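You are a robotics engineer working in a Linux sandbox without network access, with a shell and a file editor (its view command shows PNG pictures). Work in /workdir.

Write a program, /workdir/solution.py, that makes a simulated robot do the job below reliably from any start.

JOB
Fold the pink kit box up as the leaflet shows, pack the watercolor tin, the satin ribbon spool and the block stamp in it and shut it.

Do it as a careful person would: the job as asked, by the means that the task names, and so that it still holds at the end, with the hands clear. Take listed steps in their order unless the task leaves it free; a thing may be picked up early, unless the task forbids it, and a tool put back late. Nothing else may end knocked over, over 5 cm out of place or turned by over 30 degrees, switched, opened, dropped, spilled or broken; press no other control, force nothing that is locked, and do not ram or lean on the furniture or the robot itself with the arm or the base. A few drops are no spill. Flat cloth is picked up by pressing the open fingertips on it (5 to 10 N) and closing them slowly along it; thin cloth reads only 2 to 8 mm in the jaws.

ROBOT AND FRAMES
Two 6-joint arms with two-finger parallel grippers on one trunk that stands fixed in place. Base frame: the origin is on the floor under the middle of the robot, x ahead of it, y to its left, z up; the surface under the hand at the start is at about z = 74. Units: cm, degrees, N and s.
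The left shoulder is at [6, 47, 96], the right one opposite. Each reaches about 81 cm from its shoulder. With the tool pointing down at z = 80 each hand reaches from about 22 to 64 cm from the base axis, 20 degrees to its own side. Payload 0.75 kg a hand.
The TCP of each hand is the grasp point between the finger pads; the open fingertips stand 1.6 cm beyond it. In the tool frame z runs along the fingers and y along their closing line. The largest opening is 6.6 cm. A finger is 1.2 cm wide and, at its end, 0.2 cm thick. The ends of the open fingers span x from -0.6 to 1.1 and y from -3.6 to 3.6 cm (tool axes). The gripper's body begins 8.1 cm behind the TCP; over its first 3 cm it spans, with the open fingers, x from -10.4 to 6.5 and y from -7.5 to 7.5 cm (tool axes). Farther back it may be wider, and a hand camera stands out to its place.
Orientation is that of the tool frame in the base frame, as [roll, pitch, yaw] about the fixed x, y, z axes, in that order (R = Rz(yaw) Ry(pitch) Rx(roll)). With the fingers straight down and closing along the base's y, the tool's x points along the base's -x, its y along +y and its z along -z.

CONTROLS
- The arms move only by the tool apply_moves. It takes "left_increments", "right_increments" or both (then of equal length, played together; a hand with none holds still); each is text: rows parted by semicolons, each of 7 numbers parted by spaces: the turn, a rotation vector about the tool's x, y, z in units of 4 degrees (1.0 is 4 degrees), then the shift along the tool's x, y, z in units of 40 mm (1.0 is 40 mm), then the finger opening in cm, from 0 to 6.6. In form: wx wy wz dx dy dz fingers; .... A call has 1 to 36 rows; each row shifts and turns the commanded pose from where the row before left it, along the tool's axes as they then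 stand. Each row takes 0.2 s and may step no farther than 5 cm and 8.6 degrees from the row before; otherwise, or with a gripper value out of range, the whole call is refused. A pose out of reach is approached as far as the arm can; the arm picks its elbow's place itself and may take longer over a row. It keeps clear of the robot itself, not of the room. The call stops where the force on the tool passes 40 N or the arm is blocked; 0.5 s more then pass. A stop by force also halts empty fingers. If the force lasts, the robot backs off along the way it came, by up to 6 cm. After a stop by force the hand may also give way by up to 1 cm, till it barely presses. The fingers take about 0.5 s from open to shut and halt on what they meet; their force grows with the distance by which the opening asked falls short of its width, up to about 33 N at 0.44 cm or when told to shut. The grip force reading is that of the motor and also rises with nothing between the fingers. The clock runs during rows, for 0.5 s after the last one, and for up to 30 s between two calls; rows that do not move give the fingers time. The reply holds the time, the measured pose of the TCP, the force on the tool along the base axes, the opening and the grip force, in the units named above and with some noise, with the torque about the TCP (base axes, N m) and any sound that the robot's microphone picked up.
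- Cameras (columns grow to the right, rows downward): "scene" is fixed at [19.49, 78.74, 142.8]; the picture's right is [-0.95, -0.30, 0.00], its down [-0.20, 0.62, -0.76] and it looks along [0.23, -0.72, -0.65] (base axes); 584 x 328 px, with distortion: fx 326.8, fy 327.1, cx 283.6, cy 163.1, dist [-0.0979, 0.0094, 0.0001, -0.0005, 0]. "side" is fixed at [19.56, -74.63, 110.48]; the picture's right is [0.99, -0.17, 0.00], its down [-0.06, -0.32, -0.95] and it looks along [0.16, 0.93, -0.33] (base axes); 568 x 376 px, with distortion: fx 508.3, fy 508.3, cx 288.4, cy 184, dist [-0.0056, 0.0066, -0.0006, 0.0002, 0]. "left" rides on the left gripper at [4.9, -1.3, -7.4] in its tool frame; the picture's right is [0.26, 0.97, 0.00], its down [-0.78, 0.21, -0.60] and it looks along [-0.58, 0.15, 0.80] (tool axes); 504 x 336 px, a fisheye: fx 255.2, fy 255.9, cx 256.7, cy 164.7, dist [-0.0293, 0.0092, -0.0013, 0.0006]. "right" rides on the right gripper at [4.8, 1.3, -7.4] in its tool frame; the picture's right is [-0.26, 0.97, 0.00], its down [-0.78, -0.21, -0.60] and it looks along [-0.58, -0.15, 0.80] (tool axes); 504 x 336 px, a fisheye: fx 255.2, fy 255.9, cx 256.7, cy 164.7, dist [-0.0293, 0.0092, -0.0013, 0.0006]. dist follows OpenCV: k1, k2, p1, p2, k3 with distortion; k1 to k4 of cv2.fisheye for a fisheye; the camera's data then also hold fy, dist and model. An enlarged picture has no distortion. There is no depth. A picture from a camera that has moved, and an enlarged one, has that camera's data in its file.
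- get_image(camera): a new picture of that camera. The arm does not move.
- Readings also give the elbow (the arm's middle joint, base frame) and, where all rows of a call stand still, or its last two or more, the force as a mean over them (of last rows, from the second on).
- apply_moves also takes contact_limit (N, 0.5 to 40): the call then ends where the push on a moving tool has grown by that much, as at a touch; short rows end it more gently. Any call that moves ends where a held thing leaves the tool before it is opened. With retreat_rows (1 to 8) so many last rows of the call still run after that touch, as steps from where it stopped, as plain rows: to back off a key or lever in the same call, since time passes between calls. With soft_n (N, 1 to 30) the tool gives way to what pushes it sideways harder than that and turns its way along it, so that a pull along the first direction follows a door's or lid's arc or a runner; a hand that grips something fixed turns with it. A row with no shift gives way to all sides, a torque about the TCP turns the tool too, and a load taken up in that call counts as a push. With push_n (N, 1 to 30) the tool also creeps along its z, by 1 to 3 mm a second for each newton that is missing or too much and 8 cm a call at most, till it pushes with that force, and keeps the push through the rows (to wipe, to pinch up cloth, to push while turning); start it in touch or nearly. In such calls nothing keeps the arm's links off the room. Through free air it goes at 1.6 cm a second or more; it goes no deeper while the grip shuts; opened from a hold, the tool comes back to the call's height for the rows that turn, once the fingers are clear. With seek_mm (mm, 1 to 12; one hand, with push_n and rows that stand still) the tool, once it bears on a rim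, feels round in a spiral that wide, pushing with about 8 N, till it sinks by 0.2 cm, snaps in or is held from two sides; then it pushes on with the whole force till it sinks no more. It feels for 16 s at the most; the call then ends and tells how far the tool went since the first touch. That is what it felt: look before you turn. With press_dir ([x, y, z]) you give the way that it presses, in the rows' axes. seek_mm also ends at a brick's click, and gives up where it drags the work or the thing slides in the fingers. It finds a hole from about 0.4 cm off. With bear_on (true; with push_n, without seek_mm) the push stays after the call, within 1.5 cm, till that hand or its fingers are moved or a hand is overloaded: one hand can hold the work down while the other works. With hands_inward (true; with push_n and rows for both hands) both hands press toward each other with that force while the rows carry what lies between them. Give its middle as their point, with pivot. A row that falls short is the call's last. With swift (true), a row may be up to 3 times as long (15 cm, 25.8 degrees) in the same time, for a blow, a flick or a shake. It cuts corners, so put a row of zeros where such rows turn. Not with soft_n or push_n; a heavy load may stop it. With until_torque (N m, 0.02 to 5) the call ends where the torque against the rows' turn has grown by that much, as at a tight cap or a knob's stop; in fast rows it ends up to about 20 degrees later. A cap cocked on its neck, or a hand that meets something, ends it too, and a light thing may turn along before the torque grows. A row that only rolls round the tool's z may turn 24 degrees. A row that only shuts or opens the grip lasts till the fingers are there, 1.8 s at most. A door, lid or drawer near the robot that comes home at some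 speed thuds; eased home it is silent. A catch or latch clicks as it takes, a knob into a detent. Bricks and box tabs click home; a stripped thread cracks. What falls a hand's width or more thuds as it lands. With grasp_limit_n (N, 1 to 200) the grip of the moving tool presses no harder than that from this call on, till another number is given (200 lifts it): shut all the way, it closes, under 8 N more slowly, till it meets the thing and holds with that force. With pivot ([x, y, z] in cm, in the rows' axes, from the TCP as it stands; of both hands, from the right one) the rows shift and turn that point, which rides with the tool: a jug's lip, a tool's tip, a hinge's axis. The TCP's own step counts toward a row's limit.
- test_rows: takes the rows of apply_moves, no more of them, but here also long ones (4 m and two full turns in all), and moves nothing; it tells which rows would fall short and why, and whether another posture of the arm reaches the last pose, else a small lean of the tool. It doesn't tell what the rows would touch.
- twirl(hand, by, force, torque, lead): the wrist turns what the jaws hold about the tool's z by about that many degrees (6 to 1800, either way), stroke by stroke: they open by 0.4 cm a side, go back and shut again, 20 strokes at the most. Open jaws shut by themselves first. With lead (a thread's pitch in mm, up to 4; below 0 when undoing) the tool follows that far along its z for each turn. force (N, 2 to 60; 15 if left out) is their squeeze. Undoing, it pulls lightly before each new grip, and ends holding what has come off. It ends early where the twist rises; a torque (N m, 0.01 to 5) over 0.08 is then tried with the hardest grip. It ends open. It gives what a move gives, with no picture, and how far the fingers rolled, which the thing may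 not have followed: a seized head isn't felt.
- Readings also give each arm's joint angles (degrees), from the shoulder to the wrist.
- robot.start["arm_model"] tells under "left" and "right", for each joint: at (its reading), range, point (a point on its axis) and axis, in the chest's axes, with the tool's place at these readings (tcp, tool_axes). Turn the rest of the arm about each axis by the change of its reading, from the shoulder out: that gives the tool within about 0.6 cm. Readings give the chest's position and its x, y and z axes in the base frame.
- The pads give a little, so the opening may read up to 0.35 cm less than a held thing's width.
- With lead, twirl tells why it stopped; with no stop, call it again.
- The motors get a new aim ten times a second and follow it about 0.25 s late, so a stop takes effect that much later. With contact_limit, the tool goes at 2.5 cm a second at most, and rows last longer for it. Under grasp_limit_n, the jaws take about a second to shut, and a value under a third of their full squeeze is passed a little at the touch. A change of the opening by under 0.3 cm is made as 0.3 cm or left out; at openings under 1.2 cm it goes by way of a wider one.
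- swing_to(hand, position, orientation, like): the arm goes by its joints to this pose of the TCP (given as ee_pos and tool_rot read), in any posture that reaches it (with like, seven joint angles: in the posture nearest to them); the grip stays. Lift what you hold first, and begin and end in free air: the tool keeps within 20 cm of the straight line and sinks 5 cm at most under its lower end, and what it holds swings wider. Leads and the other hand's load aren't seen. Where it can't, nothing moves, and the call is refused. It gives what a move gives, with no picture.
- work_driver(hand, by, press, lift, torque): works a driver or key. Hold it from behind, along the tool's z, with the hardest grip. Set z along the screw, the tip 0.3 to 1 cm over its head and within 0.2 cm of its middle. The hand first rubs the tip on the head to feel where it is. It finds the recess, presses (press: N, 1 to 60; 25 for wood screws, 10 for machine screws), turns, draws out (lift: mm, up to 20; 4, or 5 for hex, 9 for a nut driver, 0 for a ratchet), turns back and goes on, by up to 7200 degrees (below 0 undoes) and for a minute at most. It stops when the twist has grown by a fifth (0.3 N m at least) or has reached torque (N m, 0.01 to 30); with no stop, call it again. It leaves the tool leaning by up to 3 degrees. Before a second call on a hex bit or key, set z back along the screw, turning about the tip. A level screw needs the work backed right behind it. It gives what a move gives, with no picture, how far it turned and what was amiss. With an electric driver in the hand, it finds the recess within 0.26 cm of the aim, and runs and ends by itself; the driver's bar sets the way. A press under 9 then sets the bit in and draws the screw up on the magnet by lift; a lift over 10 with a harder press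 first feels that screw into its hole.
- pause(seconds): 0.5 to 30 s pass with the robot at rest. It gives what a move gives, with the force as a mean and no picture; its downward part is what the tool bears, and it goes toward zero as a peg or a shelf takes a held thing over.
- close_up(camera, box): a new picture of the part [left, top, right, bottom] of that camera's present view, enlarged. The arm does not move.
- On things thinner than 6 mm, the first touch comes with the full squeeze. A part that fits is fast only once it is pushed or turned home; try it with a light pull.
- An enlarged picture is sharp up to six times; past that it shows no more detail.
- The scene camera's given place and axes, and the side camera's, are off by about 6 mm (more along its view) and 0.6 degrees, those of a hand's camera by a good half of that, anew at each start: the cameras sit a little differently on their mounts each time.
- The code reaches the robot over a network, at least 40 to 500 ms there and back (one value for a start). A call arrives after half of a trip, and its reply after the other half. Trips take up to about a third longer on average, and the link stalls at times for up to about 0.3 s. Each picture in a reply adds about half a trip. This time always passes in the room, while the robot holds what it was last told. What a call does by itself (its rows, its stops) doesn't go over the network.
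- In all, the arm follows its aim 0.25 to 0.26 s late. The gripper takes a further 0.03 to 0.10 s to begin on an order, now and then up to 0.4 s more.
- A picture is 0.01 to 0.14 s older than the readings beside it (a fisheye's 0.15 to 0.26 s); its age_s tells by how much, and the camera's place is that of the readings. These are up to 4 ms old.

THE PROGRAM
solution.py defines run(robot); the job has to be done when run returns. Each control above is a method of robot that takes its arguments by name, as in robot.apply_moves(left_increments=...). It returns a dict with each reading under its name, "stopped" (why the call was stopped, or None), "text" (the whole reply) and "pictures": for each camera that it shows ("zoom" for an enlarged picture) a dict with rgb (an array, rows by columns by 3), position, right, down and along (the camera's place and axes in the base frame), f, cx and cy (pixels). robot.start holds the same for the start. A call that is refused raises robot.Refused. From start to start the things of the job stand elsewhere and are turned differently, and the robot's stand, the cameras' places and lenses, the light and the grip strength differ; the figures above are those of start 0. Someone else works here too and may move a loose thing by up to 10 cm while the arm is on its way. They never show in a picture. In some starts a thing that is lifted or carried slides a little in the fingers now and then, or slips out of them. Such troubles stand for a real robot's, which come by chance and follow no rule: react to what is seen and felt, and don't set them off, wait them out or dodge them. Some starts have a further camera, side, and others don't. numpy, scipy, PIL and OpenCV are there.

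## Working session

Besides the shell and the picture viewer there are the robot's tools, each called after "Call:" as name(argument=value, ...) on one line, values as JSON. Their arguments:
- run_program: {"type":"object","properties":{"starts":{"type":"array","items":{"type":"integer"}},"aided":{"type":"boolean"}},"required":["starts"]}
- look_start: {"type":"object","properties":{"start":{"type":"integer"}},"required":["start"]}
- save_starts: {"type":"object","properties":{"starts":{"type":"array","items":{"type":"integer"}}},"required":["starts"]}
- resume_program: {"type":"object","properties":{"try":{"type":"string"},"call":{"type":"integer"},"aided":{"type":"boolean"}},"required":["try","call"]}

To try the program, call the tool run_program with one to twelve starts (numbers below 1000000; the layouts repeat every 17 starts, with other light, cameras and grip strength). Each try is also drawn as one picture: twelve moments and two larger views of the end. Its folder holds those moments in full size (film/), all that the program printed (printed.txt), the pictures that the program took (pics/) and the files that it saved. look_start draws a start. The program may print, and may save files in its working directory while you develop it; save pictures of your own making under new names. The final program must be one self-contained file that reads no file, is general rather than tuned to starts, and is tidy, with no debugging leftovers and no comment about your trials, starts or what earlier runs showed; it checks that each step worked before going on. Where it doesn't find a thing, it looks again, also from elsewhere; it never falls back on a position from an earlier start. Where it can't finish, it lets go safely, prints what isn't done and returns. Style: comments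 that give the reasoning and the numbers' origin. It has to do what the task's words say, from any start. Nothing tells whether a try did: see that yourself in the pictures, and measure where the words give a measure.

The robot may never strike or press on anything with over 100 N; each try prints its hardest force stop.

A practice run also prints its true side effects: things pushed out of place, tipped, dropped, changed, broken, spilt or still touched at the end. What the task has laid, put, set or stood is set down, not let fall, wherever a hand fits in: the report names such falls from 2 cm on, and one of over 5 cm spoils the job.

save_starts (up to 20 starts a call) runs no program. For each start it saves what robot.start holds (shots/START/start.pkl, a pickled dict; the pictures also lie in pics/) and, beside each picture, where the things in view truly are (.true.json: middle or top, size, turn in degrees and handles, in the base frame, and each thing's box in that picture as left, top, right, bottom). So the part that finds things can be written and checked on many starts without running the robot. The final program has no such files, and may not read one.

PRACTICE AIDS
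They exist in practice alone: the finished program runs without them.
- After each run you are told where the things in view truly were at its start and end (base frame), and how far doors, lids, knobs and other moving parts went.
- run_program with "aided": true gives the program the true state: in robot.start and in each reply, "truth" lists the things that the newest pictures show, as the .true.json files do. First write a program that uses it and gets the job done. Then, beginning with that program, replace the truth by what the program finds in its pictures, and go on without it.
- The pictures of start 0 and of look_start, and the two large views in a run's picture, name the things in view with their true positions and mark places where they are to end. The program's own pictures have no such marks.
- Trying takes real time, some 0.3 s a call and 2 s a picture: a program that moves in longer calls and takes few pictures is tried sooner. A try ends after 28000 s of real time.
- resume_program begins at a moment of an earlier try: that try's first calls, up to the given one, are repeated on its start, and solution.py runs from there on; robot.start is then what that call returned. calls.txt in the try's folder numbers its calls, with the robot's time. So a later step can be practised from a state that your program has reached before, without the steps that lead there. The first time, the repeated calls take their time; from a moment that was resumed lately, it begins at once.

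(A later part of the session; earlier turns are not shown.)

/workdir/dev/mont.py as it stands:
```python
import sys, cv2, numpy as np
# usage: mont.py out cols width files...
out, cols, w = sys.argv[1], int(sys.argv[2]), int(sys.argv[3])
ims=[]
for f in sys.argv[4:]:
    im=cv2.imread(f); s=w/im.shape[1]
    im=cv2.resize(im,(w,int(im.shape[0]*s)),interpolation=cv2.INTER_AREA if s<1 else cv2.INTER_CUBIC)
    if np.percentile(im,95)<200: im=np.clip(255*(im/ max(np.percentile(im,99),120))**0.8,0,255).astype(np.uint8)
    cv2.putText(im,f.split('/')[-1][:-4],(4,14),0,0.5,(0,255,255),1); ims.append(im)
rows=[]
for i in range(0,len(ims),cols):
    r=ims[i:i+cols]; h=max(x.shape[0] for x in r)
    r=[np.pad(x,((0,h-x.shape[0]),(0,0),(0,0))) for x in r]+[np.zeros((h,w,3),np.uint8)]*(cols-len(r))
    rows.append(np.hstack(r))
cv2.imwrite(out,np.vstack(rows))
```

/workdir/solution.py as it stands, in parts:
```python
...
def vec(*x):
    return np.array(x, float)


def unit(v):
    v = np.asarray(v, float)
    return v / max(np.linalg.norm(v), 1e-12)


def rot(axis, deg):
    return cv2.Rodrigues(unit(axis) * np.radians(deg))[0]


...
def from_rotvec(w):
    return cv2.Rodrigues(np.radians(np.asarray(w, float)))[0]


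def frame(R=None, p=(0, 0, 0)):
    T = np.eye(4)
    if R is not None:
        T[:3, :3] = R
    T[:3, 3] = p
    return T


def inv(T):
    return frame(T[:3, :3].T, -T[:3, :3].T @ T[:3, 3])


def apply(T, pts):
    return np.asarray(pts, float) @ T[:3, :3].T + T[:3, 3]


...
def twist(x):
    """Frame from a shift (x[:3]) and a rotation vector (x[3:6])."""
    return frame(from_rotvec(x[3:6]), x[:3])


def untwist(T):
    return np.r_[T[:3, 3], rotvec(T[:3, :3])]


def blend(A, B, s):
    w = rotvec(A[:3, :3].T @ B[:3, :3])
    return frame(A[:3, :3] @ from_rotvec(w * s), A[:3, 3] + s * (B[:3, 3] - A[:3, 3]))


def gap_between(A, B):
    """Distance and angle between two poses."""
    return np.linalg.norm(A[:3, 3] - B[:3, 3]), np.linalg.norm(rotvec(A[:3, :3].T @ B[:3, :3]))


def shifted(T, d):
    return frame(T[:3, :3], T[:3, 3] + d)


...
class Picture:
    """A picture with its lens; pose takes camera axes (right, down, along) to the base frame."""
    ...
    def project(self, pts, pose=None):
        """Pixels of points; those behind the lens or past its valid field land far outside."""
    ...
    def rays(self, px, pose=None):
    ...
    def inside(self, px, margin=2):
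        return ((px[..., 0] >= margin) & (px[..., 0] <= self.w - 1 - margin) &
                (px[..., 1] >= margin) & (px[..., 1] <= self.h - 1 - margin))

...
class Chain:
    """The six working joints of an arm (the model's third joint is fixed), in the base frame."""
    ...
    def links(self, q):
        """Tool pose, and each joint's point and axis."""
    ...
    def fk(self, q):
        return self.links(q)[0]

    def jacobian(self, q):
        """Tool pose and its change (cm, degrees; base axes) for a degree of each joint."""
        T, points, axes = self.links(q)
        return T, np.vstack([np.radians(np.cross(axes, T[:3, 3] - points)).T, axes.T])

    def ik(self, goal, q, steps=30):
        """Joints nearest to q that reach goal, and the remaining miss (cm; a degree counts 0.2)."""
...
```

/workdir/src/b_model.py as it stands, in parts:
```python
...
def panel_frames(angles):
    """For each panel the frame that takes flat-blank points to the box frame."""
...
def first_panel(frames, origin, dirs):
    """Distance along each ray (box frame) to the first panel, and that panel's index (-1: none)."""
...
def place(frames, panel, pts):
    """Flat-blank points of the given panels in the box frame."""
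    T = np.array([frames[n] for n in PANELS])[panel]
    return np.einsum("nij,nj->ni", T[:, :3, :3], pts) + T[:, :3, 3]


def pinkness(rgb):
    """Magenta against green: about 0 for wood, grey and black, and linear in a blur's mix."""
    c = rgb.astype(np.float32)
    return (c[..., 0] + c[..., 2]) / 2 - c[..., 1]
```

```bash
cd /workdir; cat > src/c_arm.py <<'EOF'


# ---------------------------------------------------------------- one arm: where it is, how to aim it

DOWN = np.diag([-1.0, 1.0, -1.0])      # fingers down, closing along the base's y
TIP = vec(0.33, 0, 1.6)                # middle of the fingers' end edge, in the tool frame
OPEN = 6.6


class Trouble(Exception):
    """The job cannot go on."""


def gravity_torque(tool, points, axes):
    """N m on each joint, from rough link masses (kg); the filters scale it to the real arm."""
    masses = [(1, 0.8, 0.3 * points[1] + 0.7 * points[2]), (2, 0.32, (points[2] + points[3]) / 2),
              (3, 0.41, (points[3] + points[4]) / 2), (4, 0.12, (points[4] + points[5]) / 2),
              (5, 0.6, apply(tool, (-1.5, 0, -11)))]
    lever = np.zeros((6, 3))
    for link, m, p in masses:
        lever[:link + 1] += m * (p - points[:link + 1])
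    return -0.0981 * (axes[:, 0] * lever[:, 1] - axes[:, 1] * lever[:, 0])


def carried(r):
    """Takes a shift and turn about a point to the shift and turn of the point r away from it."""
    K = np.eye(6)
    K[:3, 3:] = np.radians(np.cross(np.eye(3), r)).T
    return K


def nudged(T, e):
    """T shifted by e[:3] and turned by e[3:] about its own origin, in base axes."""
    return frame(from_rotvec(e[3:6]) @ T[:3, :3], T[:3, 3] + e[:3])


class Arm:
    """Two linear models stand between a wish and a command, both learnt while working.

    The true hand differs from its reading by offsets of the tool, the foot and the joints and by
    flex under weight (`offsets`, kept by the Tracker). The reading trails the command by each
    joint's friction, by sag and by what is unknown of the first command (`lag`, kept here).
    """
    OFFSET_SD = np.r_[0.4, 0.4, 0.4, 0.7, 0.7, 3.0, 0.4, 0.4, 0.4, 0.4, 0.4, 0.4,
                      0.8, 0.8, 0.8, 2.0, 2.0, 0.1, 0.2, 0.8, 0.8, 0.5]

    def __init__(self, start, side):
        self.side, self.chain = side, Chain(start, side)
        self.offsets = np.zeros(len(self.OFFSET_SD))
        self.mount = np.eye(4)          # error of the camera's seat, in the tool frame
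        self.q = self.chain.q0
        self.update(start)
        self.gap = OPEN
        self.friction = np.zeros(6)     # the side of its dead band that each joint is on, -1 to 1
        # Dead bands (degrees), first command's error, sag (degrees per N m), local bias.
        self.lag = np.r_[0.07, 0.9, 0.5, 0.28, 0.27, 0.24, 0, 0, 0.8, 0, 0, 0, 0.16, 0.08, 0.8, 0.8, 0, np.zeros(6)]
        self.lag_cov = np.diag(np.r_[0.04, 0.15, 0.15, 0.08, 0.08, 0.06, 0.2, 0.2, 0.4, 0.8, 0.8, 0.3,
                                     0.05, 0.1, 0.6, 0.6, 1.0, [0.1] * 6] ** 2)
        self.cmd, self.q_cmd, self.q_wish = self.read.copy(), self.q.copy(), self.q.copy()
        self.anchor = self.read[:3, 3].copy()
        self.wish = self.true()
        self.touching = False

    def update(self, reply):
        s = self.side
        self.read = frame(Rotation.from_euler("xyz", reply[s + "_tool_rot"], degrees=True).as_matrix(),
                          reply[s + "_ee_pos"])
        self.q = self.chain.ik(self.read, np.array(reply[s + "_joint angles"])[Chain.USED], 3)[0]
        self.opening = reply[s + "_finger_gap"]
        self.force = np.array(reply[s + "_force"], float)

    def offset_basis(self, q):
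        T, J = self.chain.jacobian(q)
        g = gravity_torque(*self.chain.links(q))
        return np.hstack([np.kron(np.eye(2), T[:3, :3]), carried(T[:3, 3] - self.chain.points[1]),
                          J[:, :5], (J * g)[:, 1:]])

    def true(self):
        """Where the tool truly is."""
        return nudged(self.read, self.offset_basis(self.q) @ self.offsets)

    def solve(self, pose, q):
        """Joint readings at which the tool truly has this pose, and the miss."""
        for _ in range(2):
            e = self.offset_basis(q) @ self.offsets
            q, miss = self.chain.ik(frame(from_rotvec(-e[3:]) @ pose[:3, :3], pose[:3, 3] - e[:3]), q)
        return q, miss

    def lag_basis(self, q, friction):
        T, J = self.chain.jacobian(q)
        g = gravity_torque(*self.chain.links(q))
        soft_inverse = np.linalg.solve(J.T @ J + 2e-3 * np.eye(6), J.T)
        return np.hstack([-np.diag(friction), soft_inverse @ carried(T[:3, 3] - self.anchor),
                          np.diag(g)[:, 1:], np.eye(6)])

    def row(self, pose, gap):
        """The row that brings the tool truly to pose; commands lead by the lag that is expected."""
        q, miss = self.solve(pose, self.q_wish)
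        if miss > 0.3:
            raise Trouble("the %s hand cannot reach %s" % (self.side, np.round(pose[:3, 3], 1)))
        step = q - self.q_wish
        self.friction = np.clip(self.friction + step / 0.12, -1, 1)
        self.lag_cov[17:, 17:] += np.eye(6) * 0.0012 * np.abs(step).max()
        self.q_cmd = q - self.lag_basis(q, self.friction) @ self.lag
        new = self.chain.fk(self.q_cmd)
        x = untwist(inv(self.cmd) @ new)
        x /= max(1.0, np.linalg.norm(x[:3]) / 4.9, np.linalg.norm(x[3:]) / 8.5)
        self.cmd, self.q_wish, self.wish, self.gap = self.cmd @ twist(x), q, pose, gap
        return " ".join("%.5f" % v for v in (*x[3:] / 4, *x[:3] / 4, gap))

    def learn_lag(self):
        """After a move through free air, the lag that was left tells the model's terms."""
        H = self.lag_basis(self.q, self.friction)
        noise = np.diag(0.07 ** 2 + ((1 - np.abs(self.friction)) * self.lag[:6]) ** 2)
        K = self.lag_cov @ H.T @ np.linalg.inv(H @ self.lag_cov @ H.T + noise)
        self.lag = self.lag + K @ (self.q - self.q_cmd - H @ self.lag)
        self.lag_cov = self.lag_cov - K @ H @ self.lag_cov

    def forget_command(self):
        """After a stop the robot goes on from about where the tool is."""
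        self.cmd, self.q_cmd, self.q_wish = self.read.copy(), self.q.copy(), self.q.copy()
        self.anchor, self.wish = self.read[:3, 3].copy(), self.true()
        self.lag_cov[6:12, :] = self.lag_cov[:, 6:12] = 0
        self.lag_cov[6:12, 6:12] = np.diag([1, 1, 1, 4, 4, 4.0])
EOF
cat > src/d_track.py <<'EOF'


# ---------------------------------------------------------------- finding the box in pictures

TABLE_Z = 74.0


def sample(image, px):
    return map_coordinates(image, [px[..., 1], px[..., 0]], order=1, mode="nearest")


def peak(values, offsets):
    """For each row the offset and height of its highest inner value, refined by a parabola."""
    k, i = values[:, 1:-1].argmax(1) + 1, np.arange(len(values))
    a, b, c = values[i, k - 1], values[i, k], values[i, k + 1]
    fine = np.clip(0.5 * (a - c) / np.minimum(a - 2 * b + c, -1e-6), -1, 1)
    return offsets[k] + fine * (offsets[1] - offsets[0]), b


def image_normals(project, pts, along, outward):
    px = project(pts)
    t, o = project(pts + 0.03 * along) - px, project(pts + 0.03 * outward) - px
    n = np.stack([t[:, 1], -t[:, 0]], 1)
    n /= np.maximum(np.linalg.norm(n, axis=1, keepdims=True), 1e-9)
    return px, n * np.where((n * o).sum(1) < 0, -1, 1)[:, None]


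def seat_camera(arm, pic):
    """The camera's error on its mount, from the outline of the open fingers; None if unclear."""
    pts, along, out = [], [], []
    for s in (-1, 1):
        # The fingers' outline as this camera sees it: outer edge, end edge, inner edge (tool frame).
        for a, b, o, n in (((0.87, 3.71, 1.3), (1.33, 4.62, -0.9), Z, 10), ((0.62, 3.307, 1.6), (0.04, 3.307, 1.6), Z, 6),
                           ((-0.29, 3.35, 1.2), (-1.58, 3.7, -2.4), -Y, 12)):
            a, b = vec(*a) * (1, s, 1), vec(*b) * (1, s, 1)
            pts += list(np.linspace(a, b, n))
            along += [unit(b - a)] * n
            out += [o * (1, s, 1)] * n
    pts, along, out = map(np.array, (pts, along, out))
    grey = cv2.GaussianBlur(pic.rgb.astype(np.float32).mean(2), (0, 0), 0.7)
    seat = inv(arm.read) @ pic.pose
    x = np.zeros(6)
    for reach in (30, 25, 15, 8, 4, 3):
        px, n = image_normals(lambda p: pic.project(p, nudged(seat, x)), pts, along, out)
        s = np.arange(-reach - 1, reach + 1.01, 0.5)
        prof = sample(grey, px[:, None] + n[:, None] * s[:, None])
        d, step = peak(prof[:, 4:] - prof[:, :-4], s[2:-2])
        ok, c = step > 15, max(reach / 2, 1.5)

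        def residuals(x):
            e = (((pic.project(pts, nudged(seat, x)) - px) * n).sum(1) - d)[ok] / 0.5
            return np.r_[np.sign(e) * c * np.sqrt(np.log1p((e / c) ** 2)), x / vec(.35, .35, .35, .3, .3, .3)]
        x = least_squares(residuals, x).x
    good = np.sum(np.abs(residuals(x)[:-6]) < 1)
    return nudged(seat, x) @ inv(seat) if good > 0.75 * len(pts) else None


def ancestors(name):
    return [] if name == "floor" else ancestors(PANELS[name].parent) + [name]


MOVED_BY = np.array([[h in ancestors(n) for h in HINGES] for n in PANELS], float)


def box_frame(b):
    return frame(from_rotvec((b[3], b[4], 0)) @ rot(Z, b[5]), b[:3])


class Tracker:
    """One Kalman filter over the arms' offsets, the fixed cameras' errors, the box and its folds."""

    def __init__(self, arms):
        self.arms = arms
        parts = [("left", Arm.OFFSET_SD), ("right", Arm.OFFSET_SD), ("scene", [0.7] * 3 + [0.5] * 3),
                 ("side", [0.7] * 3 + [0.5] * 3), ("box", [2, 2, 0.03, 0.02, 0.02, 4]), ("folds", [0.1] * len(HINGES))]
        self.at, n = {}, 0
        for name, sd in parts:
            self.at[name] = slice(n, n + len(sd))
            n += len(sd)
        self.x = np.zeros(n)
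        self.cov = np.diag(np.concatenate([sd for _, sd in parts]) ** 2)

    @property
    def box(self):
        return box_frame(self.x[self.at["box"]])

    @property
    def angles(self):
        return dict(zip(HINGES, self.x[self.at["folds"]]))

    def reset(self, i, value, sd):
        self.cov[i, :] = self.cov[:, i] = 0
        self.x[i], self.cov[i, i] = value, sd ** 2

    def expect_fold(self, name, angle, sd):
        self.reset(self.at["folds"].start + HINGES.index(name), angle, sd)

    def loosen_box(self, cm, deg):
        i = self.at["box"].start + np.array([0, 1, 5])
        self.cov[i, i] += vec(cm, cm, deg) ** 2

    def camera(self, name, pic):
        """A picture's true pose, how it changes with the state, and what no model explains (sd)."""
        H = np.zeros((6, len(self.x)))
        if name in self.arms:
            arm = self.arms[name]
            tool = arm.true()
            pose = tool @ arm.mount @ inv(arm.read) @ pic.pose
            H[:, self.at[name]] = carried(pose[:3, 3] - tool[:3, 3]) @ arm.offset_basis(arm.q)
            return pose, H, [0.05] * 3 + [0.12] * 3
        H[:, self.at[name]] = np.eye(6)
        return nudged(pic.pose, self.x[self.at[name]]), H, [0.01] * 6

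    def observe(self, name, pic, rounds=7):
        """Fits the model's edges to a picture; returns the share of those in view that were met."""
        pose0, H, sd = self.camera(name, pic)
        rest = np.eye(len(self.x))[self.at["box"].start:]
        H = np.vstack([H, rest])
        S = H @ self.cov @ H.T + np.diag(np.r_[sd, np.zeros(len(rest))] ** 2)
        z0 = np.r_[np.zeros(6), rest @ self.x]
        z, Si, C = z0.copy(), np.linalg.inv(S), S
        pink = cv2.GaussianBlur(pinkness(pic.rgb), (0, 0), 0.7)
        for k in range(rounds):
            J, d, w, share = match_edges(pic, pink, nudged(pose0, z[:6]), z[6:12], z[12:], S * 0.3 ** k + C * 0.1)
            step = np.zeros(len(z))
            for _ in range(4):
                scale = 1 + np.einsum("ij,jk,ik->i", J, S * 0.3 ** k * 0.15, J) * w
                rw = w / (1 + (d - J @ step) ** 2 * w / (2 * scale)) * 0.25
                C = np.linalg.inv(Si + (J.T * rw) @ J)
                step = C @ ((J.T * rw) @ d - Si @ (z - z0))
            z += step
        if share > 0.5:
            K = self.cov @ H.T @ Si
            self.x += K @ (z - z0)
            self.cov -= K @ (S - C) @ K.T
            for side, arm in self.arms.items():
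                arm.offsets = self.x[self.at[side]].copy()
        return share, len(d)


def match_edges(pic, pink, pose, box, folds, cov):
    B, frames = box_frame(box), panel_frames(dict(zip(HINGES, folds)))
    eye = apply(inv(B), pose[:3, 3])
    face = np.array([np.sign(apply(inv(frames[n]), eye)[2]) for n in PANELS])
    panel = EDGE_PANEL[EDGE_CUT]
    flat, out = EDGE_POINT[EDGE_CUT] + np.outer(face[panel] * HALF, Z), EDGE_NORMAL[EDGE_CUT]
    px, n = image_normals(lambda p: pic.project(apply(B, place(frames, panel, p)), pose), flat, np.cross(out, Z), out)
    W = apply(B, place(frames, panel, flat))
    g = np.stack([((pic.project(W + 0.02 * a, pose) - px) * n).sum(1) / 0.02 for a in np.eye(3)], 1)

    def turned(point):
        return np.radians(np.cross(W - point, g))
    folds_J = [turned(apply(B @ frames[h], PANELS[h].hinge)) @ ((B @ frames[h])[:3, :3] @ PANELS[h].axis) for h in HINGES]
    J = np.hstack([-g, -turned(pose[:3, 3]), g, turned(B[:3, 3]), np.array(folds_J).T * MOVED_BY[panel]])
    reach = np.clip(2.5 * np.sqrt(np.einsum("ij,jk,ik->i", J, cov, J)) + 2.5, 0, 45)

    def under(d):
        return first_panel(frames, eye, pic.rays(px + n * np.reshape(d, (-1, 1)), inv(B) @ pose))[1]
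    ok = pic.inside(px, 3) & (under(-2) == panel) & (under(2) < 0) & (under(np.minimum(reach, 8)) < 0)
    s = np.arange(-47, 47.01, 0.5)
    q = px[ok, None] + n[ok, None] * s[:, None]
    prof, dark = sample(pink, q), sample(pic.rgb.max(2).astype(np.float32), q)
    level = np.percentile(pink[pink > 8], 60) if (pink > 8).any() else 30
    drop = (prof[:, :-4] - prof[:, 4:]) * (np.abs(s[2:-2]) <= reach[ok, None])
    d, step = peak(drop * (1 - 0.5 * (s[2:-2] / reach[ok, None]) ** 2), s[2:-2])
    found = step > 0.2 * level
    hidden = dark[:, len(s) // 2 - 6] < 0.45 * np.median(pic.rgb.max(2)[pink > 0.7 * level])
    found &= ~hidden
    w = 1 / (0.4 ** 2 + (0.03 * np.linalg.norm(g[ok], axis=1)) ** 2)
    share = np.sum(found & (d ** 2 * w < 6)) / max(np.sum(~hidden), 10)
    return J[ok][found], d[found], w[found], share
EOF
cat > src/e_bot.py <<'EOF'


# ---------------------------------------------------------------- moving and looking

class Path:
    """Rows for one hand: true poses and openings, 0.2 s apart."""

    def __init__(self, arm):
        self.arm, self.rows = arm, []
        self.pose, self.gap = arm.wish, arm.gap

    def to(self, pose, speed=14.0, spin=35.0, about=TIP):
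        """The point `about` of the tool goes straight, at speed cm/s and spin degrees/s at most."""
        A, B = self.pose @ frame(p=about), pose @ frame(p=about)
        dist, angle = gap_between(A, B)
        n = int(max(dist / speed, angle / spin) / 0.2) + 1
        self.rows += [(blend(A, B, (i + 1) / n) @ frame(p=-about), self.gap) for i in range(n)]
        self.pose = pose
        return self

    def through(self, poses, speed=4.0, spin=30.0):
        for pose in poses:
            self.to(pose, speed, spin)
        return self

    def by(self, shift, speed=10.0):
        return self.to(shifted(self.pose, shift), speed)

    def grip(self, gap, rows=0):
        self.gap = gap
        return self.wait(rows)

    def wait(self, rows):
        self.rows += [(self.pose, self.gap)] * rows
        return self


def hand(point, z, y, finger=0.0):
    """Tool pose with the fingers along z, closing as nearly along y as can be, and their end at point.

    finger is the place along the closing line of the fingertip that is meant (0: their middle).
    """
    z = unit(z)
    y = unit(y - z * np.dot(y, z))
    R = np.column_stack([np.cross(y, z), y, z])
    return frame(R, point - R @ (TIP + finger * Y))


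class Bot:
    def __init__(self, robot):
        self.robot = robot
        self.arms = {side: Arm(robot.start, side) for side in ("left", "right")}
        self.left, self.right = self.arms["left"], self.arms["right"]
        self.track = Tracker(self.arms)
        self.first = {name: Picture(data) for name, data in robot.start["pictures"].items()}

    def call(self, name, **arguments):
        reply = getattr(self.robot, name)(**arguments)
        if "left_ee_pos" in reply:
            for arm in self.arms.values():
                arm.update(reply)
        return reply

    def play(self, *paths, free=True, **options):
        """Runs the paths together. free: the hands end in free air, so that their lag can be learnt."""
        count = max(len(p.rows) for p in paths)
        for p in paths:
            p.wait(count - len(p.rows))
            if not p.arm.touching:
                p.arm.q_wish = p.arm.q
        calls = -(-count // 36)
        for part in np.array_split(np.arange(count), calls):
            rows = {p.arm.side + "_increments": ";".join(p.arm.row(*p.rows[i]) for i in part) for p in paths}
            reply = self.call("apply_moves", **rows, **options)
            if reply["stopped"]:
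                for p in paths:
                    p.arm.forget_command()
                raise Trouble("a move was stopped: " + str(reply["stopped"]))
        for p in paths:
            p.arm.touching = not free
            if free:
                p.arm.learn_lag()
        return reply

    def settle(self, arm, pose=None, within=0.08, tries=4):
        """Small moves through free air until the fingertips are where they are wished."""
        pose = arm.wish if pose is None else pose
        for _ in range(tries):
            if np.linalg.norm(apply(arm.true(), TIP) - apply(pose, TIP)) < within:
                break
            self.play(Path(arm).to(pose).wait(1))

    def picture(self, name, box=None):
        if box is None:
            return Picture(self.call("get_image", camera=name)["pictures"][name])
        return Picture(self.call("close_up", camera=name, box=[float(v) for v in box])["pictures"]["zoom"])

    def zoom(self, name, points):
        """An enlarged picture of a fixed camera that holds these points."""
        full = self.first[name]
        px = full.project(points)
        lo = np.clip(px.min(0) - 4, 0, (full.w - 20, full.h - 20))
        return self.picture(name, [*lo, *np.clip(px.max(0) + 4, lo + 19, (full.w, full.h))])

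    def look(self, name):
        return self.track.observe(name, self.picture(name))
EOF
cat > dev/hook.py <<'EOF'


# ======== development harness ========
import pickle as _pk, os as _os, glob as _gl, time as _tm
np.set_printoptions(linewidth=200, suppress=True, precision=2)
TRUTH = {}
SHORT = {'left side': 'sideL', 'right side': 'sideR', 'left front ear': 'frontearL', 'right front ear': 'frontearR',
         'left back ear': 'backearL', 'right back ear': 'backearR', 'front wall': 'front', 'wall top': 'rim',
         'inner wall': 'inner', 'back wall': 'back', 'lid': 'lid', 'left lid wing': 'wingL', 'right lid wing': 'wingR', 'lid flap': 'flap'}
def _truth(reply):
    if reply.get('truth'):
        TRUTH.clear()
        for t in reply['truth']:
            n = t['name']; TRUTH[SHORT.get(n[13:], n) if n.startswith('pink kit box ') else n] = t
def tr(*names):
    b = TRUTH.get('pink kit box')
    return ('box %s %s tilt %s ' % (b['centre'], b['yaw'], b['tilt']) if b else '') + ' '.join('%s=%s' % (n, TRUTH[n]['now']) for n in HINGES if n in TRUTH and (n in names or abs(TRUTH[n]['now']) > 0.6))
_call = Bot.call
def _dev_call(self, name, **kw):
    r = _call(self, name, **kw); _truth(r); self.ncall = getattr(self, 'ncall', 0) + 1
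    self.time = r.get('time_s', getattr(self, 'time', 0))
    for line in r.get('text', '').split('\n'):
        if any(w in line for w in ('sound', 'click', 'thud', 'heard')): print('   [%d] %s' % (self.ncall, line))
    return r
Bot.call = _dev_call
def _dump(b):
    d = {k: v for k, v in b.__dict__.items() if k not in ('robot', 'arms', 'left', 'right', 'track', 'first')}
    arms = {s: {k: (v.__dict__ if k == 'chain' else v) for k, v in a.__dict__.items()} for s, a in b.arms.items()}
    return dict(bot=d, arms=arms, track={k: v for k, v in b.track.__dict__.items() if k != 'arms'}, first={k: v.__dict__ for k, v in b.first.items()}, truth=dict(TRUTH))
def _make(cls, d):
    o = cls.__new__(cls); o.__dict__.update(d); return o
def _load(cls, s, robot=None):
    b = _make(cls, s['bot']); b.robot = robot
    b.arms = {k: _make(Arm, dict(v, chain=_make(Chain, v['chain']))) for k, v in s['arms'].items()}
    b.left, b.right = b.arms['left'], b.arms['right']
    b.track = _make(Tracker, dict(s['track'], arms=b.arms)); b.first = {k: _make(Picture, v) for k, v in s['first'].items()}
    TRUTH.update(s['truth'])
    return b
def mark(b, name):
    _pk.dump(_dump(b), open('st_%s.pkl' % name, 'wb')); print('MARK %s call %d t=%.1f' % (name, getattr(b, 'ncall', 0), getattr(b, 'time', 0)), tr())
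def restore(cls, robot, run, name):
    b = _load(cls, _pk.load(open('/workdir/runs/%s/st_%s.pkl' % (run, name), 'rb')), robot); return b
def tip_in_box(b, arm, finger=0.0):
    return apply(inv(b.track.box) @ arm.true(), TIP + finger * Y)
def snap(b, name, label, pts=None):
    pts = [[u, v, z] for u in (-15, 15) for v in (-15, 15) for z in (0, 9)] if pts is None else pts
    pic = b.picture(name) if name in b.arms else b.zoom(name, apply(b.track.box, pts))
    keep(b, name, pic, label); return pic
def keep(b, name, pic, label):
    _os.makedirs('s', exist_ok=True); f = 's/%03d_%s_%s' % (getattr(b, 'ncall', 0), label, name)
    cv2.imwrite(f + '.png', pic.rgb[..., ::-1])
    d = _dump(b); d['first'] = {}
    _pk.dump((name, pic.__dict__, d), open(f + '.pkl', 'wb'))
EOF
cat > dev/x1.py <<'EOF'
def begin(robot):
    b = Bot(robot); _truth(robot.start)
    t = TRUTH['pink kit box']
    b.track.x[b.track.at['box']] = [*t['centre'][:2], TABLE_Z + HALF, 0, 0, t['yaw']]
    for s, a in b.arms.items():
        a.mount = seat_camera(a, b.first[s]); print(s, untwist(a.mount))
    for n in ('scene', 'side', 'left', 'right'):
        print(n, b.track.observe(n, b.first[n]))
    B = b.track.box
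    def H(p, z, y, f=0): return B @ hand(vec(*p), vec(*z), vec(*y), f)
    L = [H((-4, 16, 16), (0, 0, -1), (0, 1, 0)), H((2, 14, 10), (0.3, -0.3, -1), (1, 0, 0)), H((-6, 16, 10), (0.3, -0.4, -1), (-1, 0.5, 0)), H((-6, 22, 12), (-0.3, 0.1, -1), (0, 1, 0))]
    R = [H((-6, -14, 16), (0, 0.2, -1), (0, 1, 0)), H((-4, -16, 10), (0, 0.3, -1), (-1, 0, 0)), H((0, -10, 10), (0.3, 0.7, -1), (-1, 0.6, 0)), H((-4, -16, 12), (0.4, 0.3, -1), (0.5, 1, 0))]
    for l, r in zip(L, R):
        b.play(Path(b.left).to(l).wait(1), Path(b.right).to(r).wait(1))
        for a in (b.left, b.right):
            e = apply(a.true(), TIP) - apply(a.wish, TIP); old = a.true()
            print(a.side, 'miss', e, b.look(a.side), 'changed', untwist(inv(old) @ a.true()))
    print(b.track.x[b.track.at['box']], tr())
    return b
def run(robot):
    b = begin(robot); mark(b, 'cal')
    B = b.track.box
    def H(p, z, y, f=0): return B @ hand(vec(*p), vec(*z), vec(*y), f)
    rng = np.random.default_rng(0)
    a = b.left
    for k in range(6):
        T = H((rng.uniform(-10, 10), rng.uniform(5, 12), rng.uniform(2, 5)), (0.1, -0.2, -1), (0, 1, 0))
        b.play(Path(a).to(shifted(T, 2 * Z)).to(T, 4).wait(1))
        for i in range(4):
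            print('  ', k, i, apply(a.true(), TIP) - apply(T, TIP), a.q - a.q_wish, a.friction)
            if i < 3: b.play(Path(a).to(T).wait(1))
EOF
cat > build.sh <<'EOF'
#!/bin/bash
# usage: build.sh [dev files...]   (no arguments: the final program)
cd /workdir; if [ $# -gt 0 ]; then cat src/*.py dev/hook.py "$@" > solution.py; else cat src/*.py > solution.py; fi
python3 -m py_compile solution.py && rm -rf __pycache__
EOF
chmod +x build.sh; ./build.sh dev/x1.py
```

```text
(no output)
```

Call:
run_program(starts=[5], aided=true)

```text
start 5: the program ran to its end; ended at 50 s after 36 calls; force stops 0; side effects: none; picture: runs/007_start5/film.png
truly, at the start (base frame, cm): pink kit box middle [38.0, 11.0, 74.1], turned 1.0 degrees; watercolor tin middle [38.4, -21.9, 74.8], turned 172.0 degrees; pink kit box inside top [38.0, 11.2, 74.3], turned 1.0 degrees; satin ribbon spool middle [53.6, -11.0, 74.8], turned -19.0 degrees; block stamp middle [56.0, -22.8, 74.8], turned -151.0 degrees; pink kit box inner wall middle [38.3, -6.8, 74.1], turned to -0.0 degrees (shut 90.0, open 0.0); pink kit box left side middle [26.2, 10.8, 74.1], turned to -0.0 degrees (shut 90.0, open 0.0); pink kit box wall top middle [38.3, -3.3, 74.1], turned to -0.0 degrees (shut 90.0, open 0.0); pink kit box left front ear middle [26.4, 0.5, 74.1], turned to -0.0 degrees (shut 90.0, open 0.0); pink kit box front wall middle [38.2, 0.2, 74.1], turned to -0.0 degrees (shut 90.0, open 0.0); pink kit box left back ear middle [26.0, 21.0, 74.1], turned to 0.0 degrees (shut 90.0, open 0.0); pink kit box back wall middle [37.8, 21.8, 74.1], turned to -0.0 degrees (shut 90.0, open 0.0); pink kit box right front ear middle [50.0, 1.0, 74.1], turned to -0.0 degrees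 (shut 90.0, open 0.0); pink kit box right side middle [49.8, 11.2, 74.1], turned to -0.0 degrees (shut 90.0, open 0.0); pink kit box left lid wing middle [27.0, 32.3, 74.1], turned to 0.0 degrees (shut 90.0, open 0.0); pink kit box right back ear middle [49.6, 21.5, 74.1], turned to 0.0 degrees (shut 90.0, open 0.0)
truly, at the end (base frame, cm): pink kit box middle [38.0, 11.0, 74.1], turned 1.0 degrees; watercolor tin middle [38.4, -21.9, 74.8], turned 172.0 degrees; pink kit box inside top [38.0, 11.2, 74.3], turned 1.0 degrees; satin ribbon spool middle [53.6, -11.0, 74.8], turned -19.0 degrees; block stamp middle [56.0, -22.8, 74.8], turned -151.0 degrees; pink kit box left back ear middle [26.0, 21.0, 74.1], turned to 0.0 degrees (shut 90.0, open 0.0); pink kit box back wall middle [37.8, 21.8, 74.1], turned to -0.0 degrees (shut 90.0, open 0.0); pink kit box left lid wing middle [27.0, 32.3, 74.1], turned to 0.0 degrees (shut 90.0, open 0.0); pink kit box lid middle [37.6, 32.1, 74.1], turned to 0.0 degrees (shut 90.0, open 0.0); pink kit box left side middle [26.2, 10.8, 74.1], turned to -0.0 degrees (shut 90.0, open 0.0); pink kit box inner wall middle [38.3, -6.8, 74.1], turned to -0.0 degrees (shut 90.0, open 0.0); pink kit box wall top middle [38.3, -3.3, 74.1], turned to -0.0 degrees (shut 90.0, open 0.0); pink kit box front wall middle [38.2, 0.2, 74.1], turned to -0.0 degrees (shut 90.0, open 0.0); pink kit box left front ear middle [26.4, 0.5, 74.1], turned to -0.0 degrees (shut 90.0, open 0.0); pink kit box right back ear middle [49.6, 21.5, 74.1], turned to 0.0 degrees (shut 90.0, open 0.0); pink kit box right lid wing middle [48.1, 32.7, 74.1], turned to 0.0 degrees (shut 90.0, open 0.0)
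truly, parts that move: pink kit box inner wall turns from 90 (shut) to 0 (open) degrees: -0 at the start, -0 to -0 on the way, -0 at the end; pink kit box left side turns from 90 (shut) to 0 (open) degrees: -0 at the start, -0 to -0 on the way, -0 at the end; pink kit box wall top turns from 90 (shut) to 0 (open) degrees: -0 at the start, -0 to -0 on the way, -0 at the end; pink kit box left front ear turns from 90 (shut) to 0 (open) degrees: -0 at the start, -0 to -0 on the way, -0 at the end; pink kit box front wall turns from 90 (shut) to 0 (open) degrees: -0 at the start, -0 to -0 on the way, -0 at the end; pink kit box left back ear turns from 90 (shut) to 0 (open) degrees: 0 at the start, 0 to 0 on the way, 0 at the end; pink kit box back wall turns from 90 (shut) to 0 (open) degrees: -0 at the start, -0 to -0 on the way, -0 at the end; pink kit box right front ear turns from 90 (shut) to 0 (open) degrees: -0 at the start, -0 to -0 on the way, -0 at the end
8.0, 11.0, 74.1] 1.0 tilt 0 
MARK cal call 12 t=17.5 box [38.0, 11.0, 74.1] 1.0 tilt 0 
   0 0 [-0.11 -0.06  0.04] [ 0.12 -0.09  0.06  0.04  0.09  0.2 ] [ 0.95  1.    1.    1.   -1.   -1.  ]
   0 1 [ 0.   -0.13 -0.1 ] [ 0.16  0.14  0.02 -0.03 -0.39  0.13] [-0.07  1.    0.47  0.7  -1.   -1.  ]
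   0 2 [-0.17 -0.01 -0.12] [ 0.03  0.13  0.04  0.39  0.18 -0.34] [-1.   -0.18  0.31  0.96  1.   -1.  ]
   0 3 [-0.01  0.02 -0.  ] [-0.01 -0.02  0.04 -0.01 -0.03  0.1 ] [-1.   -1.    0.02 -1.   -0.5   1.  ]
   1 0 [-0.04  0.12 -0.12] [ 0.07  0.13  0.12 -0.57 -0.06  0.54] [ 0.94  1.    1.    1.   -1.   -1.  ]
   1 1 [-0.01 -0.05 -0.07] [-0.08  0.16 -0.03  0.6  -0.09 -0.8 ] [ 0.38 -0.04  0.02  1.   -0.53 -1.  ]
   1 2 [ 0.03 -0.1   0.04] [-0.01 -0.01 -0.04  0.38 -0.15 -0.46] [ 1.   -1.    0.28 -1.    0.23  1.  ]
   1 3 [0.07 0.06 0.07] [-0.1  -0.13 -0.02 -0.26  0.12  0.51] [ 1.   -0.91  0.58 -1.    1.    1.  ]
   2 0 [-0.08 -0.05  0.04] [ 0.08 -0.14  0.21  0.2  -0.19 -0.18] [-1.  1.  1.  1. -1. -1.]
   2 1 [0.23 0.02 0.02] [-0.26  0.24 -0.51  0.16  0.38 -0.21] [-1.    1.   -0.71 -0.64  0.56  0.41]
   2 2 [ 0.15 -0.    0.06] [-0.06  0.12 -0.42 -0.28  0.38  0.42] [ 1.   -0.99  1.   -1.   -1.    1.  ]
   2 3 [ 0.03 -0.07  0.06] [ 0.15 -0.08 -0.01 -0.3  -0.13  0.28] [ 1. -1.  1.  1. -1. -1.]
   3 0 [-0.13  0.04 -0.02] [-0.06 -0.09  0.25  0.36 -0.   -0.45] [-1.  1.  1.  1. -1. -1.]
   3 1 [ 0.23 -0.02  0.03] [-0.03  0.16 -0.38 -0.25 -0.01 -0.1 ] [-0.46  1.   -1.   -1.   -0.97  1.  ]
   3 2 [ 0.17 -0.14  0.02] [ 0.14  0.18 -0.4  -0.33 -0.01  0.74] [-0.18 -0.3   1.    1.   -0.88  1.  ]
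   3 3 [ 0.03 -0.04 -0.05] [ 0.06  0.13 -0.14 -0.13 -0.    0.33] [-1.  -1.   1.   1.  -0.8 -1. ]
   4 0 [-0.39  0.23 -0.13] [ 0.02 -0.36  0.95  0.12 -0.23 -0.35] [ 0.96  1.    1.    1.   -1.   -1.  ]
   4 1 [ 0.15 -0.14  0.1 ] [ 0.01 -0.01 -0.13  0.13 -0.31 -0.01] [ 0.81  1.   -1.    0.03  0.91  1.  ]
   4 2 [ 0.01  0.12 -0.09] [ 0.02  0.17 -0.18 -0.52  0.32  0.51] [ 0.75  1.    0.08 -1.    1.    1.  ]
   4 3 [-0.05 -0.05 -0.08] [ 0.03  0.17 -0.13  0.17  0.15  0.36] [ 0.58 -0.4   1.    1.   -1.   -1.  ]
   5 0 [ 0.14 -0.23  0.1 ] [ 0.05  0.09 -0.4   0.26  0.08 -0.25] [ 0.94  1.    1.    1.   -1.   -1.  ]
   5 1 [ 0.07 -0.05 -0.  ] [-0.08  0.13 -0.23  0.22  0.17 -0.32] [ 0.52  0.24  1.   -1.   -1.    0.92]
   5 2 [ 0.03  0.04 -0.06] [-0.1   0.14 -0.07  0.07  0.04 -0.12] [ 1.   -0.85  1.   -1.   -1.    1.  ]
   5 3 [ 0.02  0.04 -0.05] [-0.09  0.11 -0.05  0.06  0.05 -0.1 ] [ 1. -1.  1. -1. -1.  1.]
```

```bash
cd /workdir; head -18 $(ls -d runs/* | tail -1)/printed.txt
```

```text
left [ 0.07  0.66  0.15 -0.19  0.03  0.35]
right [-0.11 -0.37  0.59 -0.15 -0.13  0.13]
scene (np.float64(1.0), 309)
side (np.float64(1.0), 295)
left (np.float64(0.9923664122137404), 262)
right (np.float64(0.9436619718309859), 70)
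left miss [ 0.19 -0.11  0.04] (np.float64(1.0), 133) changed [ 0.05  0.22 -0.14 -0.05 -0.14  0.16]
right miss [ 0.36  0.18 -0.14] (np.float64(0.9807692307692307), 156) changed [ 0.05  0.03 -0.18 -0.13 -0.15 -0.09]
left miss [-0.25  0.09 -0.57] (np.float64(0.9849246231155779), 199) changed [-0.31 -0.38 -0.07 -0.64 -0.12  0.11]
right miss [ 0.2  -0.13 -0.02] (np.float64(0.9957081545064378), 233) changed [-0.04 -0.05  0.02 -0.46 -0.12 -0.06]
left miss [ 0.11 -0.18  0.12] (np.float64(0.9490445859872612), 157) changed [ 0.07 -0.01  0.03 -0.28 -0.06 -0.03]
right miss [-0.08 -0.1  -0.12] (np.float64(0.9948453608247423), 193) changed [-0.    0.04  0.   -0.06 -0.01  0.01]
left miss [0.04 0.3  0.04] (np.float64(0.9748427672955975), 159) changed [-0.05 -0.01 -0.02  0.06  0.02  0.02]
right miss [-0.09  0.07  0.28] (np.float64(0.9913793103448276), 115) changed [-0.03  0.07 -0.    0.01 -0.07 -0.01]
[38.11 11.13 74.14  0.   -0.    1.08] box [38.0, 11.0, 74.1] 1.0 tilt 0 
MARK cal call 12 t=17.5 box [38.0, 11.0, 74.1] 1.0 tilt 0 
   0 0 [-0.11 -0.06  0.04] [ 0.12 -0.09  0.06  0.04  0.09  0.2 ] [ 0.95  1.    1.    1.   -1.   -1.  ]
   0 1 [ 0.   -0.13 -0.1 ] [ 0.16  0.14  0.02 -0.03 -0.39  0.13] [-0.07  1.    0.47  0.7  -1.   -1.  ]
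```

```bash
cd /workdir
cat > dev/x2.py <<'EOF'
def run(robot):
    b = restore(Bot, robot, '007_start5', 'cal')
    B = b.track.box
    def H(p, z, y, f=0): return B @ hand(vec(*p), vec(*z), vec(*y), f)
    L, R = b.left, b.right
    hold = H((-2, -5, HALF), (0.1, 0.5, -1), (1, 0, 0))
    zt = (-0.12, 0, -1)
    def at(r, th, v=3):
        return H((SIDE_U + r * np.cos(np.radians(th)), v, r * np.sin(np.radians(th)) - HALF), zt, (1, 0, 0), 3.3)
    b.play(Path(R).grip(0).to(shifted(hold, 2 * Z)).to(shifted(hold, 0.4 * Z), 3).wait(1), Path(L).to(shifted(at(6.55, 0), 4 * Z)).to(shifted(at(6.55, 0), 0.8 * Z), 4).wait(1))
    print(b.look('left'), b.look('right'))
    B = b.track.box
    b.settle(L, shifted(at(6.5, 0), 0.5 * Z)); b.settle(R)
    f0 = R.force
    b.play(Path(R).to(shifted(hold, -0.7 * Z), 2).wait(2), free=False)
    print('hold', tip_in_box(b, R), f0, R.force)
    f0 = L.force
    b.play(Path(L).to(shifted(at(6.5, 0), -0.05 * Z), 1.5).wait(1), free=False)
    print('down', tip_in_box(b, L, 3.3), f0, L.force)
    snap(b, 'left', 'down')
    b.play(Path(L).to(at(5.8, 0), 1.5).wait(1), free=False)
    print('in', tip_in_box(b, L, 3.3), L.force)
    pts = [[u, v, z] for u in (4, 18) for v in (-8, 8) for z in (0, 7)]
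    snap(b, 'side', 'in', pts); print(tr('sideR'))
    t0 = 0
    for t1 in (8, 20, 45, 70):
        b.play(Path(L).through([at(5.8 - 0.01 * t, t) for t in np.linspace(t0, t1, 6)[1:]], 2).wait(1), free=False); t0 = t1
        snap(b, 'side', 'a%d' % t1, pts)
        print(t1, tip_in_box(b, L, 3.3), L.force, tr('sideR'))
    snap(b, 'left', 'end')
    mark(b, 'up')
EOF
./build.sh dev/x2.py
```

```text
(no output)
```

Call:
resume_program(try="007_start5", call=12, aided=true)

```text
start 5: the program ran to its end; ended at 45 s after 25 calls; force stops 0; side effects: kit box is still touched; picture: runs/008_start5/film.png
truly, at the start (base frame, cm): pink kit box middle [38.0, 11.0, 74.1], turned 1.0 degrees; watercolor tin middle [38.4, -21.9, 74.8], turned 172.0 degrees; pink kit box inside top [38.0, 11.2, 74.3], turned 1.0 degrees; satin ribbon spool middle [53.6, -11.0, 74.8], turned -19.0 degrees; block stamp middle [56.0, -22.8, 74.8], turned -151.0 degrees; pink kit box inner wall middle [38.3, -6.8, 74.1], turned to -0.0 degrees (shut 90.0, open 0.0); pink kit box left side middle [26.2, 10.8, 74.1], turned to -0.0 degrees (shut 90.0, open 0.0); pink kit box wall top middle [38.3, -3.3, 74.1], turned to -0.0 degrees (shut 90.0, open 0.0); pink kit box left front ear middle [26.4, 0.5, 74.1], turned to -0.0 degrees (shut 90.0, open 0.0); pink kit box front wall middle [38.2, 0.2, 74.1], turned to -0.0 degrees (shut 90.0, open 0.0); pink kit box left back ear middle [26.0, 21.0, 74.1], turned to 0.0 degrees (shut 90.0, open 0.0); pink kit box back wall middle [37.8, 21.8, 74.1], turned to -0.0 degrees (shut 90.0, open 0.0); pink kit box right front ear middle [50.0, 1.0, 74.1], turned to -0.0 degrees (shut 90.0, open 0.0); pink kit box right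 side middle [49.8, 11.2, 74.1], turned to -0.0 degrees (shut 90.0, open 0.0); pink kit box left lid wing middle [27.0, 32.3, 74.1], turned to 0.0 degrees (shut 90.0, open 0.0); pink kit box right back ear middle [49.6, 21.5, 74.1], turned to 0.0 degrees (shut 90.0, open 0.0)
truly, at the end (base frame, cm): pink kit box middle [37.7, 11.4, 74.1], turned 3.0 degrees; watercolor tin middle [38.4, -21.9, 74.8], turned 172.0 degrees; pink kit box inside top [37.7, 11.6, 74.3], turned 3.0 degrees; satin ribbon spool middle [53.6, -11.0, 74.8], turned -19.0 degrees; block stamp middle [56.0, -22.8, 74.8], turned -151.0 degrees; pink kit box front wall middle [38.3, 0.6, 74.2], turned to 0.0 degrees (shut 90.0, open 0.0); pink kit box right side middle [49.5, 12.1, 74.2], turned to 0.6 degrees (shut 90.0, open 0.0); pink kit box wall top middle [38.5, -2.9, 74.2], turned to -0.0 degrees (shut 90.0, open 0.0); pink kit box left front ear middle [26.5, 0.5, 74.2], turned to 0.0 degrees (shut 90.0, open 0.0); pink kit box right back ear middle [49.0, 22.3, 74.2], turned to 0.0 degrees (shut 90.0, open 0.0); pink kit box left side middle [25.9, 10.8, 74.2], turned to 0.0 degrees (shut 90.0, open 0.0); pink kit box inner wall middle [38.7, -6.3, 74.2], turned to -0.0 degrees (shut 90.0, open 0.0); pink kit box back wall middle [37.2, 22.3, 74.2], turned to 0.0 degrees (shut 90.0, open 0.0); pink kit box right front ear middle [50.1, 1.8, 74.2], turned to 0.0 degrees (shut 90.0, open 0.0); pink kit box left back ear middle [25.4, 21.1, 74.2], turned to 0.0 degrees (shut 90.0, open 0.0); pink kit box right lid wing middle [47.1, 33.5, 74.2], turned to 0.0 degrees (shut 90.0, open 0.0)
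truly, parts that move: pink kit box inner wall turns from 90 (shut) to 0 (open) degrees: -0 at the start, -0 to -0 on the way, -0 at the end; pink kit box left side turns from 90 (shut) to 0 (open) degrees: -0 at the start, -0 to -0 on the way, 0 at the end; pink kit box wall top turns from 90 (shut) to 0 (open) degrees: -0 at the start, -0 to -0 on the way, -0 at the end; pink kit box left front ear turns from 90 (shut) to 0 (open) degrees: -0 at the start, -0 to -0 on the way, 0 at the end; pink kit box front wall turns from 90 (shut) to 0 (open) degrees: -0 at the start, -0 to -0 on the way, 0 at the end; pink kit box left back ear turns from 90 (shut) to 0 (open) degrees: 0 at the start, 0 to 0 on the way, 0 at the end; pink kit box back wall turns from 90 (shut) to 0 (open) degrees: -0 at the start, -0 to -0 on the way, 0 at the end; pink kit box right front ear turns from 90 (shut) to 0 (open) degrees: -0 at the start, -0 to -0 on the way, 0 at the end
(np.float64(1.0), 84) (np.float64(1.0), 46)
hold [-1.82 -4.79  0.27] [ 8.3 11.8 -6.1] [ -6.5 -10.9  10.7]
down [15.17  2.96 -0.26] [-4.3  3.9 -0.4] [-12.7   9.2   5.2]
in [14.88  3.26 -0.27] [13.9 -7.8 -4.6]
box [38.0, 11.3, 74.1] 2.0 tilt 0 sideR=0.0
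8 [14.63  3.71  0.07] [14.8 -7.6 -7.5] box [37.8, 11.4, 74.2] 3.0 tilt 0 sideR=3.2
20 [13.7   3.13  1.25] [ 16.2 -11.6  -5.7] box [37.7, 11.4, 74.1] 3.0 tilt 0 sideR=0.6
45 [12.33  3.2   3.16] [11.4 -9.1 -5.1] box [37.7, 11.4, 74.1] 3.0 tilt 0 sideR=0.6
70 [10.25  3.14  4.2 ] [ 14.4 -10.9  -4.5] box [37.7, 11.4, 74.1] 3.0 tilt 0 sideR=0.6
MARK up call 37 t=44.7 box [37.7, 11.4, 74.1] 3.0 tilt 0
```

```bash
cd /workdir; python3 dev/mont.py pics/m.png 3 560 $(ls runs/008_start5/s/*.png | head -6); tail -5 runs/008_start5/calls.txt
```

```text
33 41.8 s apply_moves
34 41.8 s close_up
35 44.7 s apply_moves
36 44.8 s close_up
37 44.9 s get_image
```

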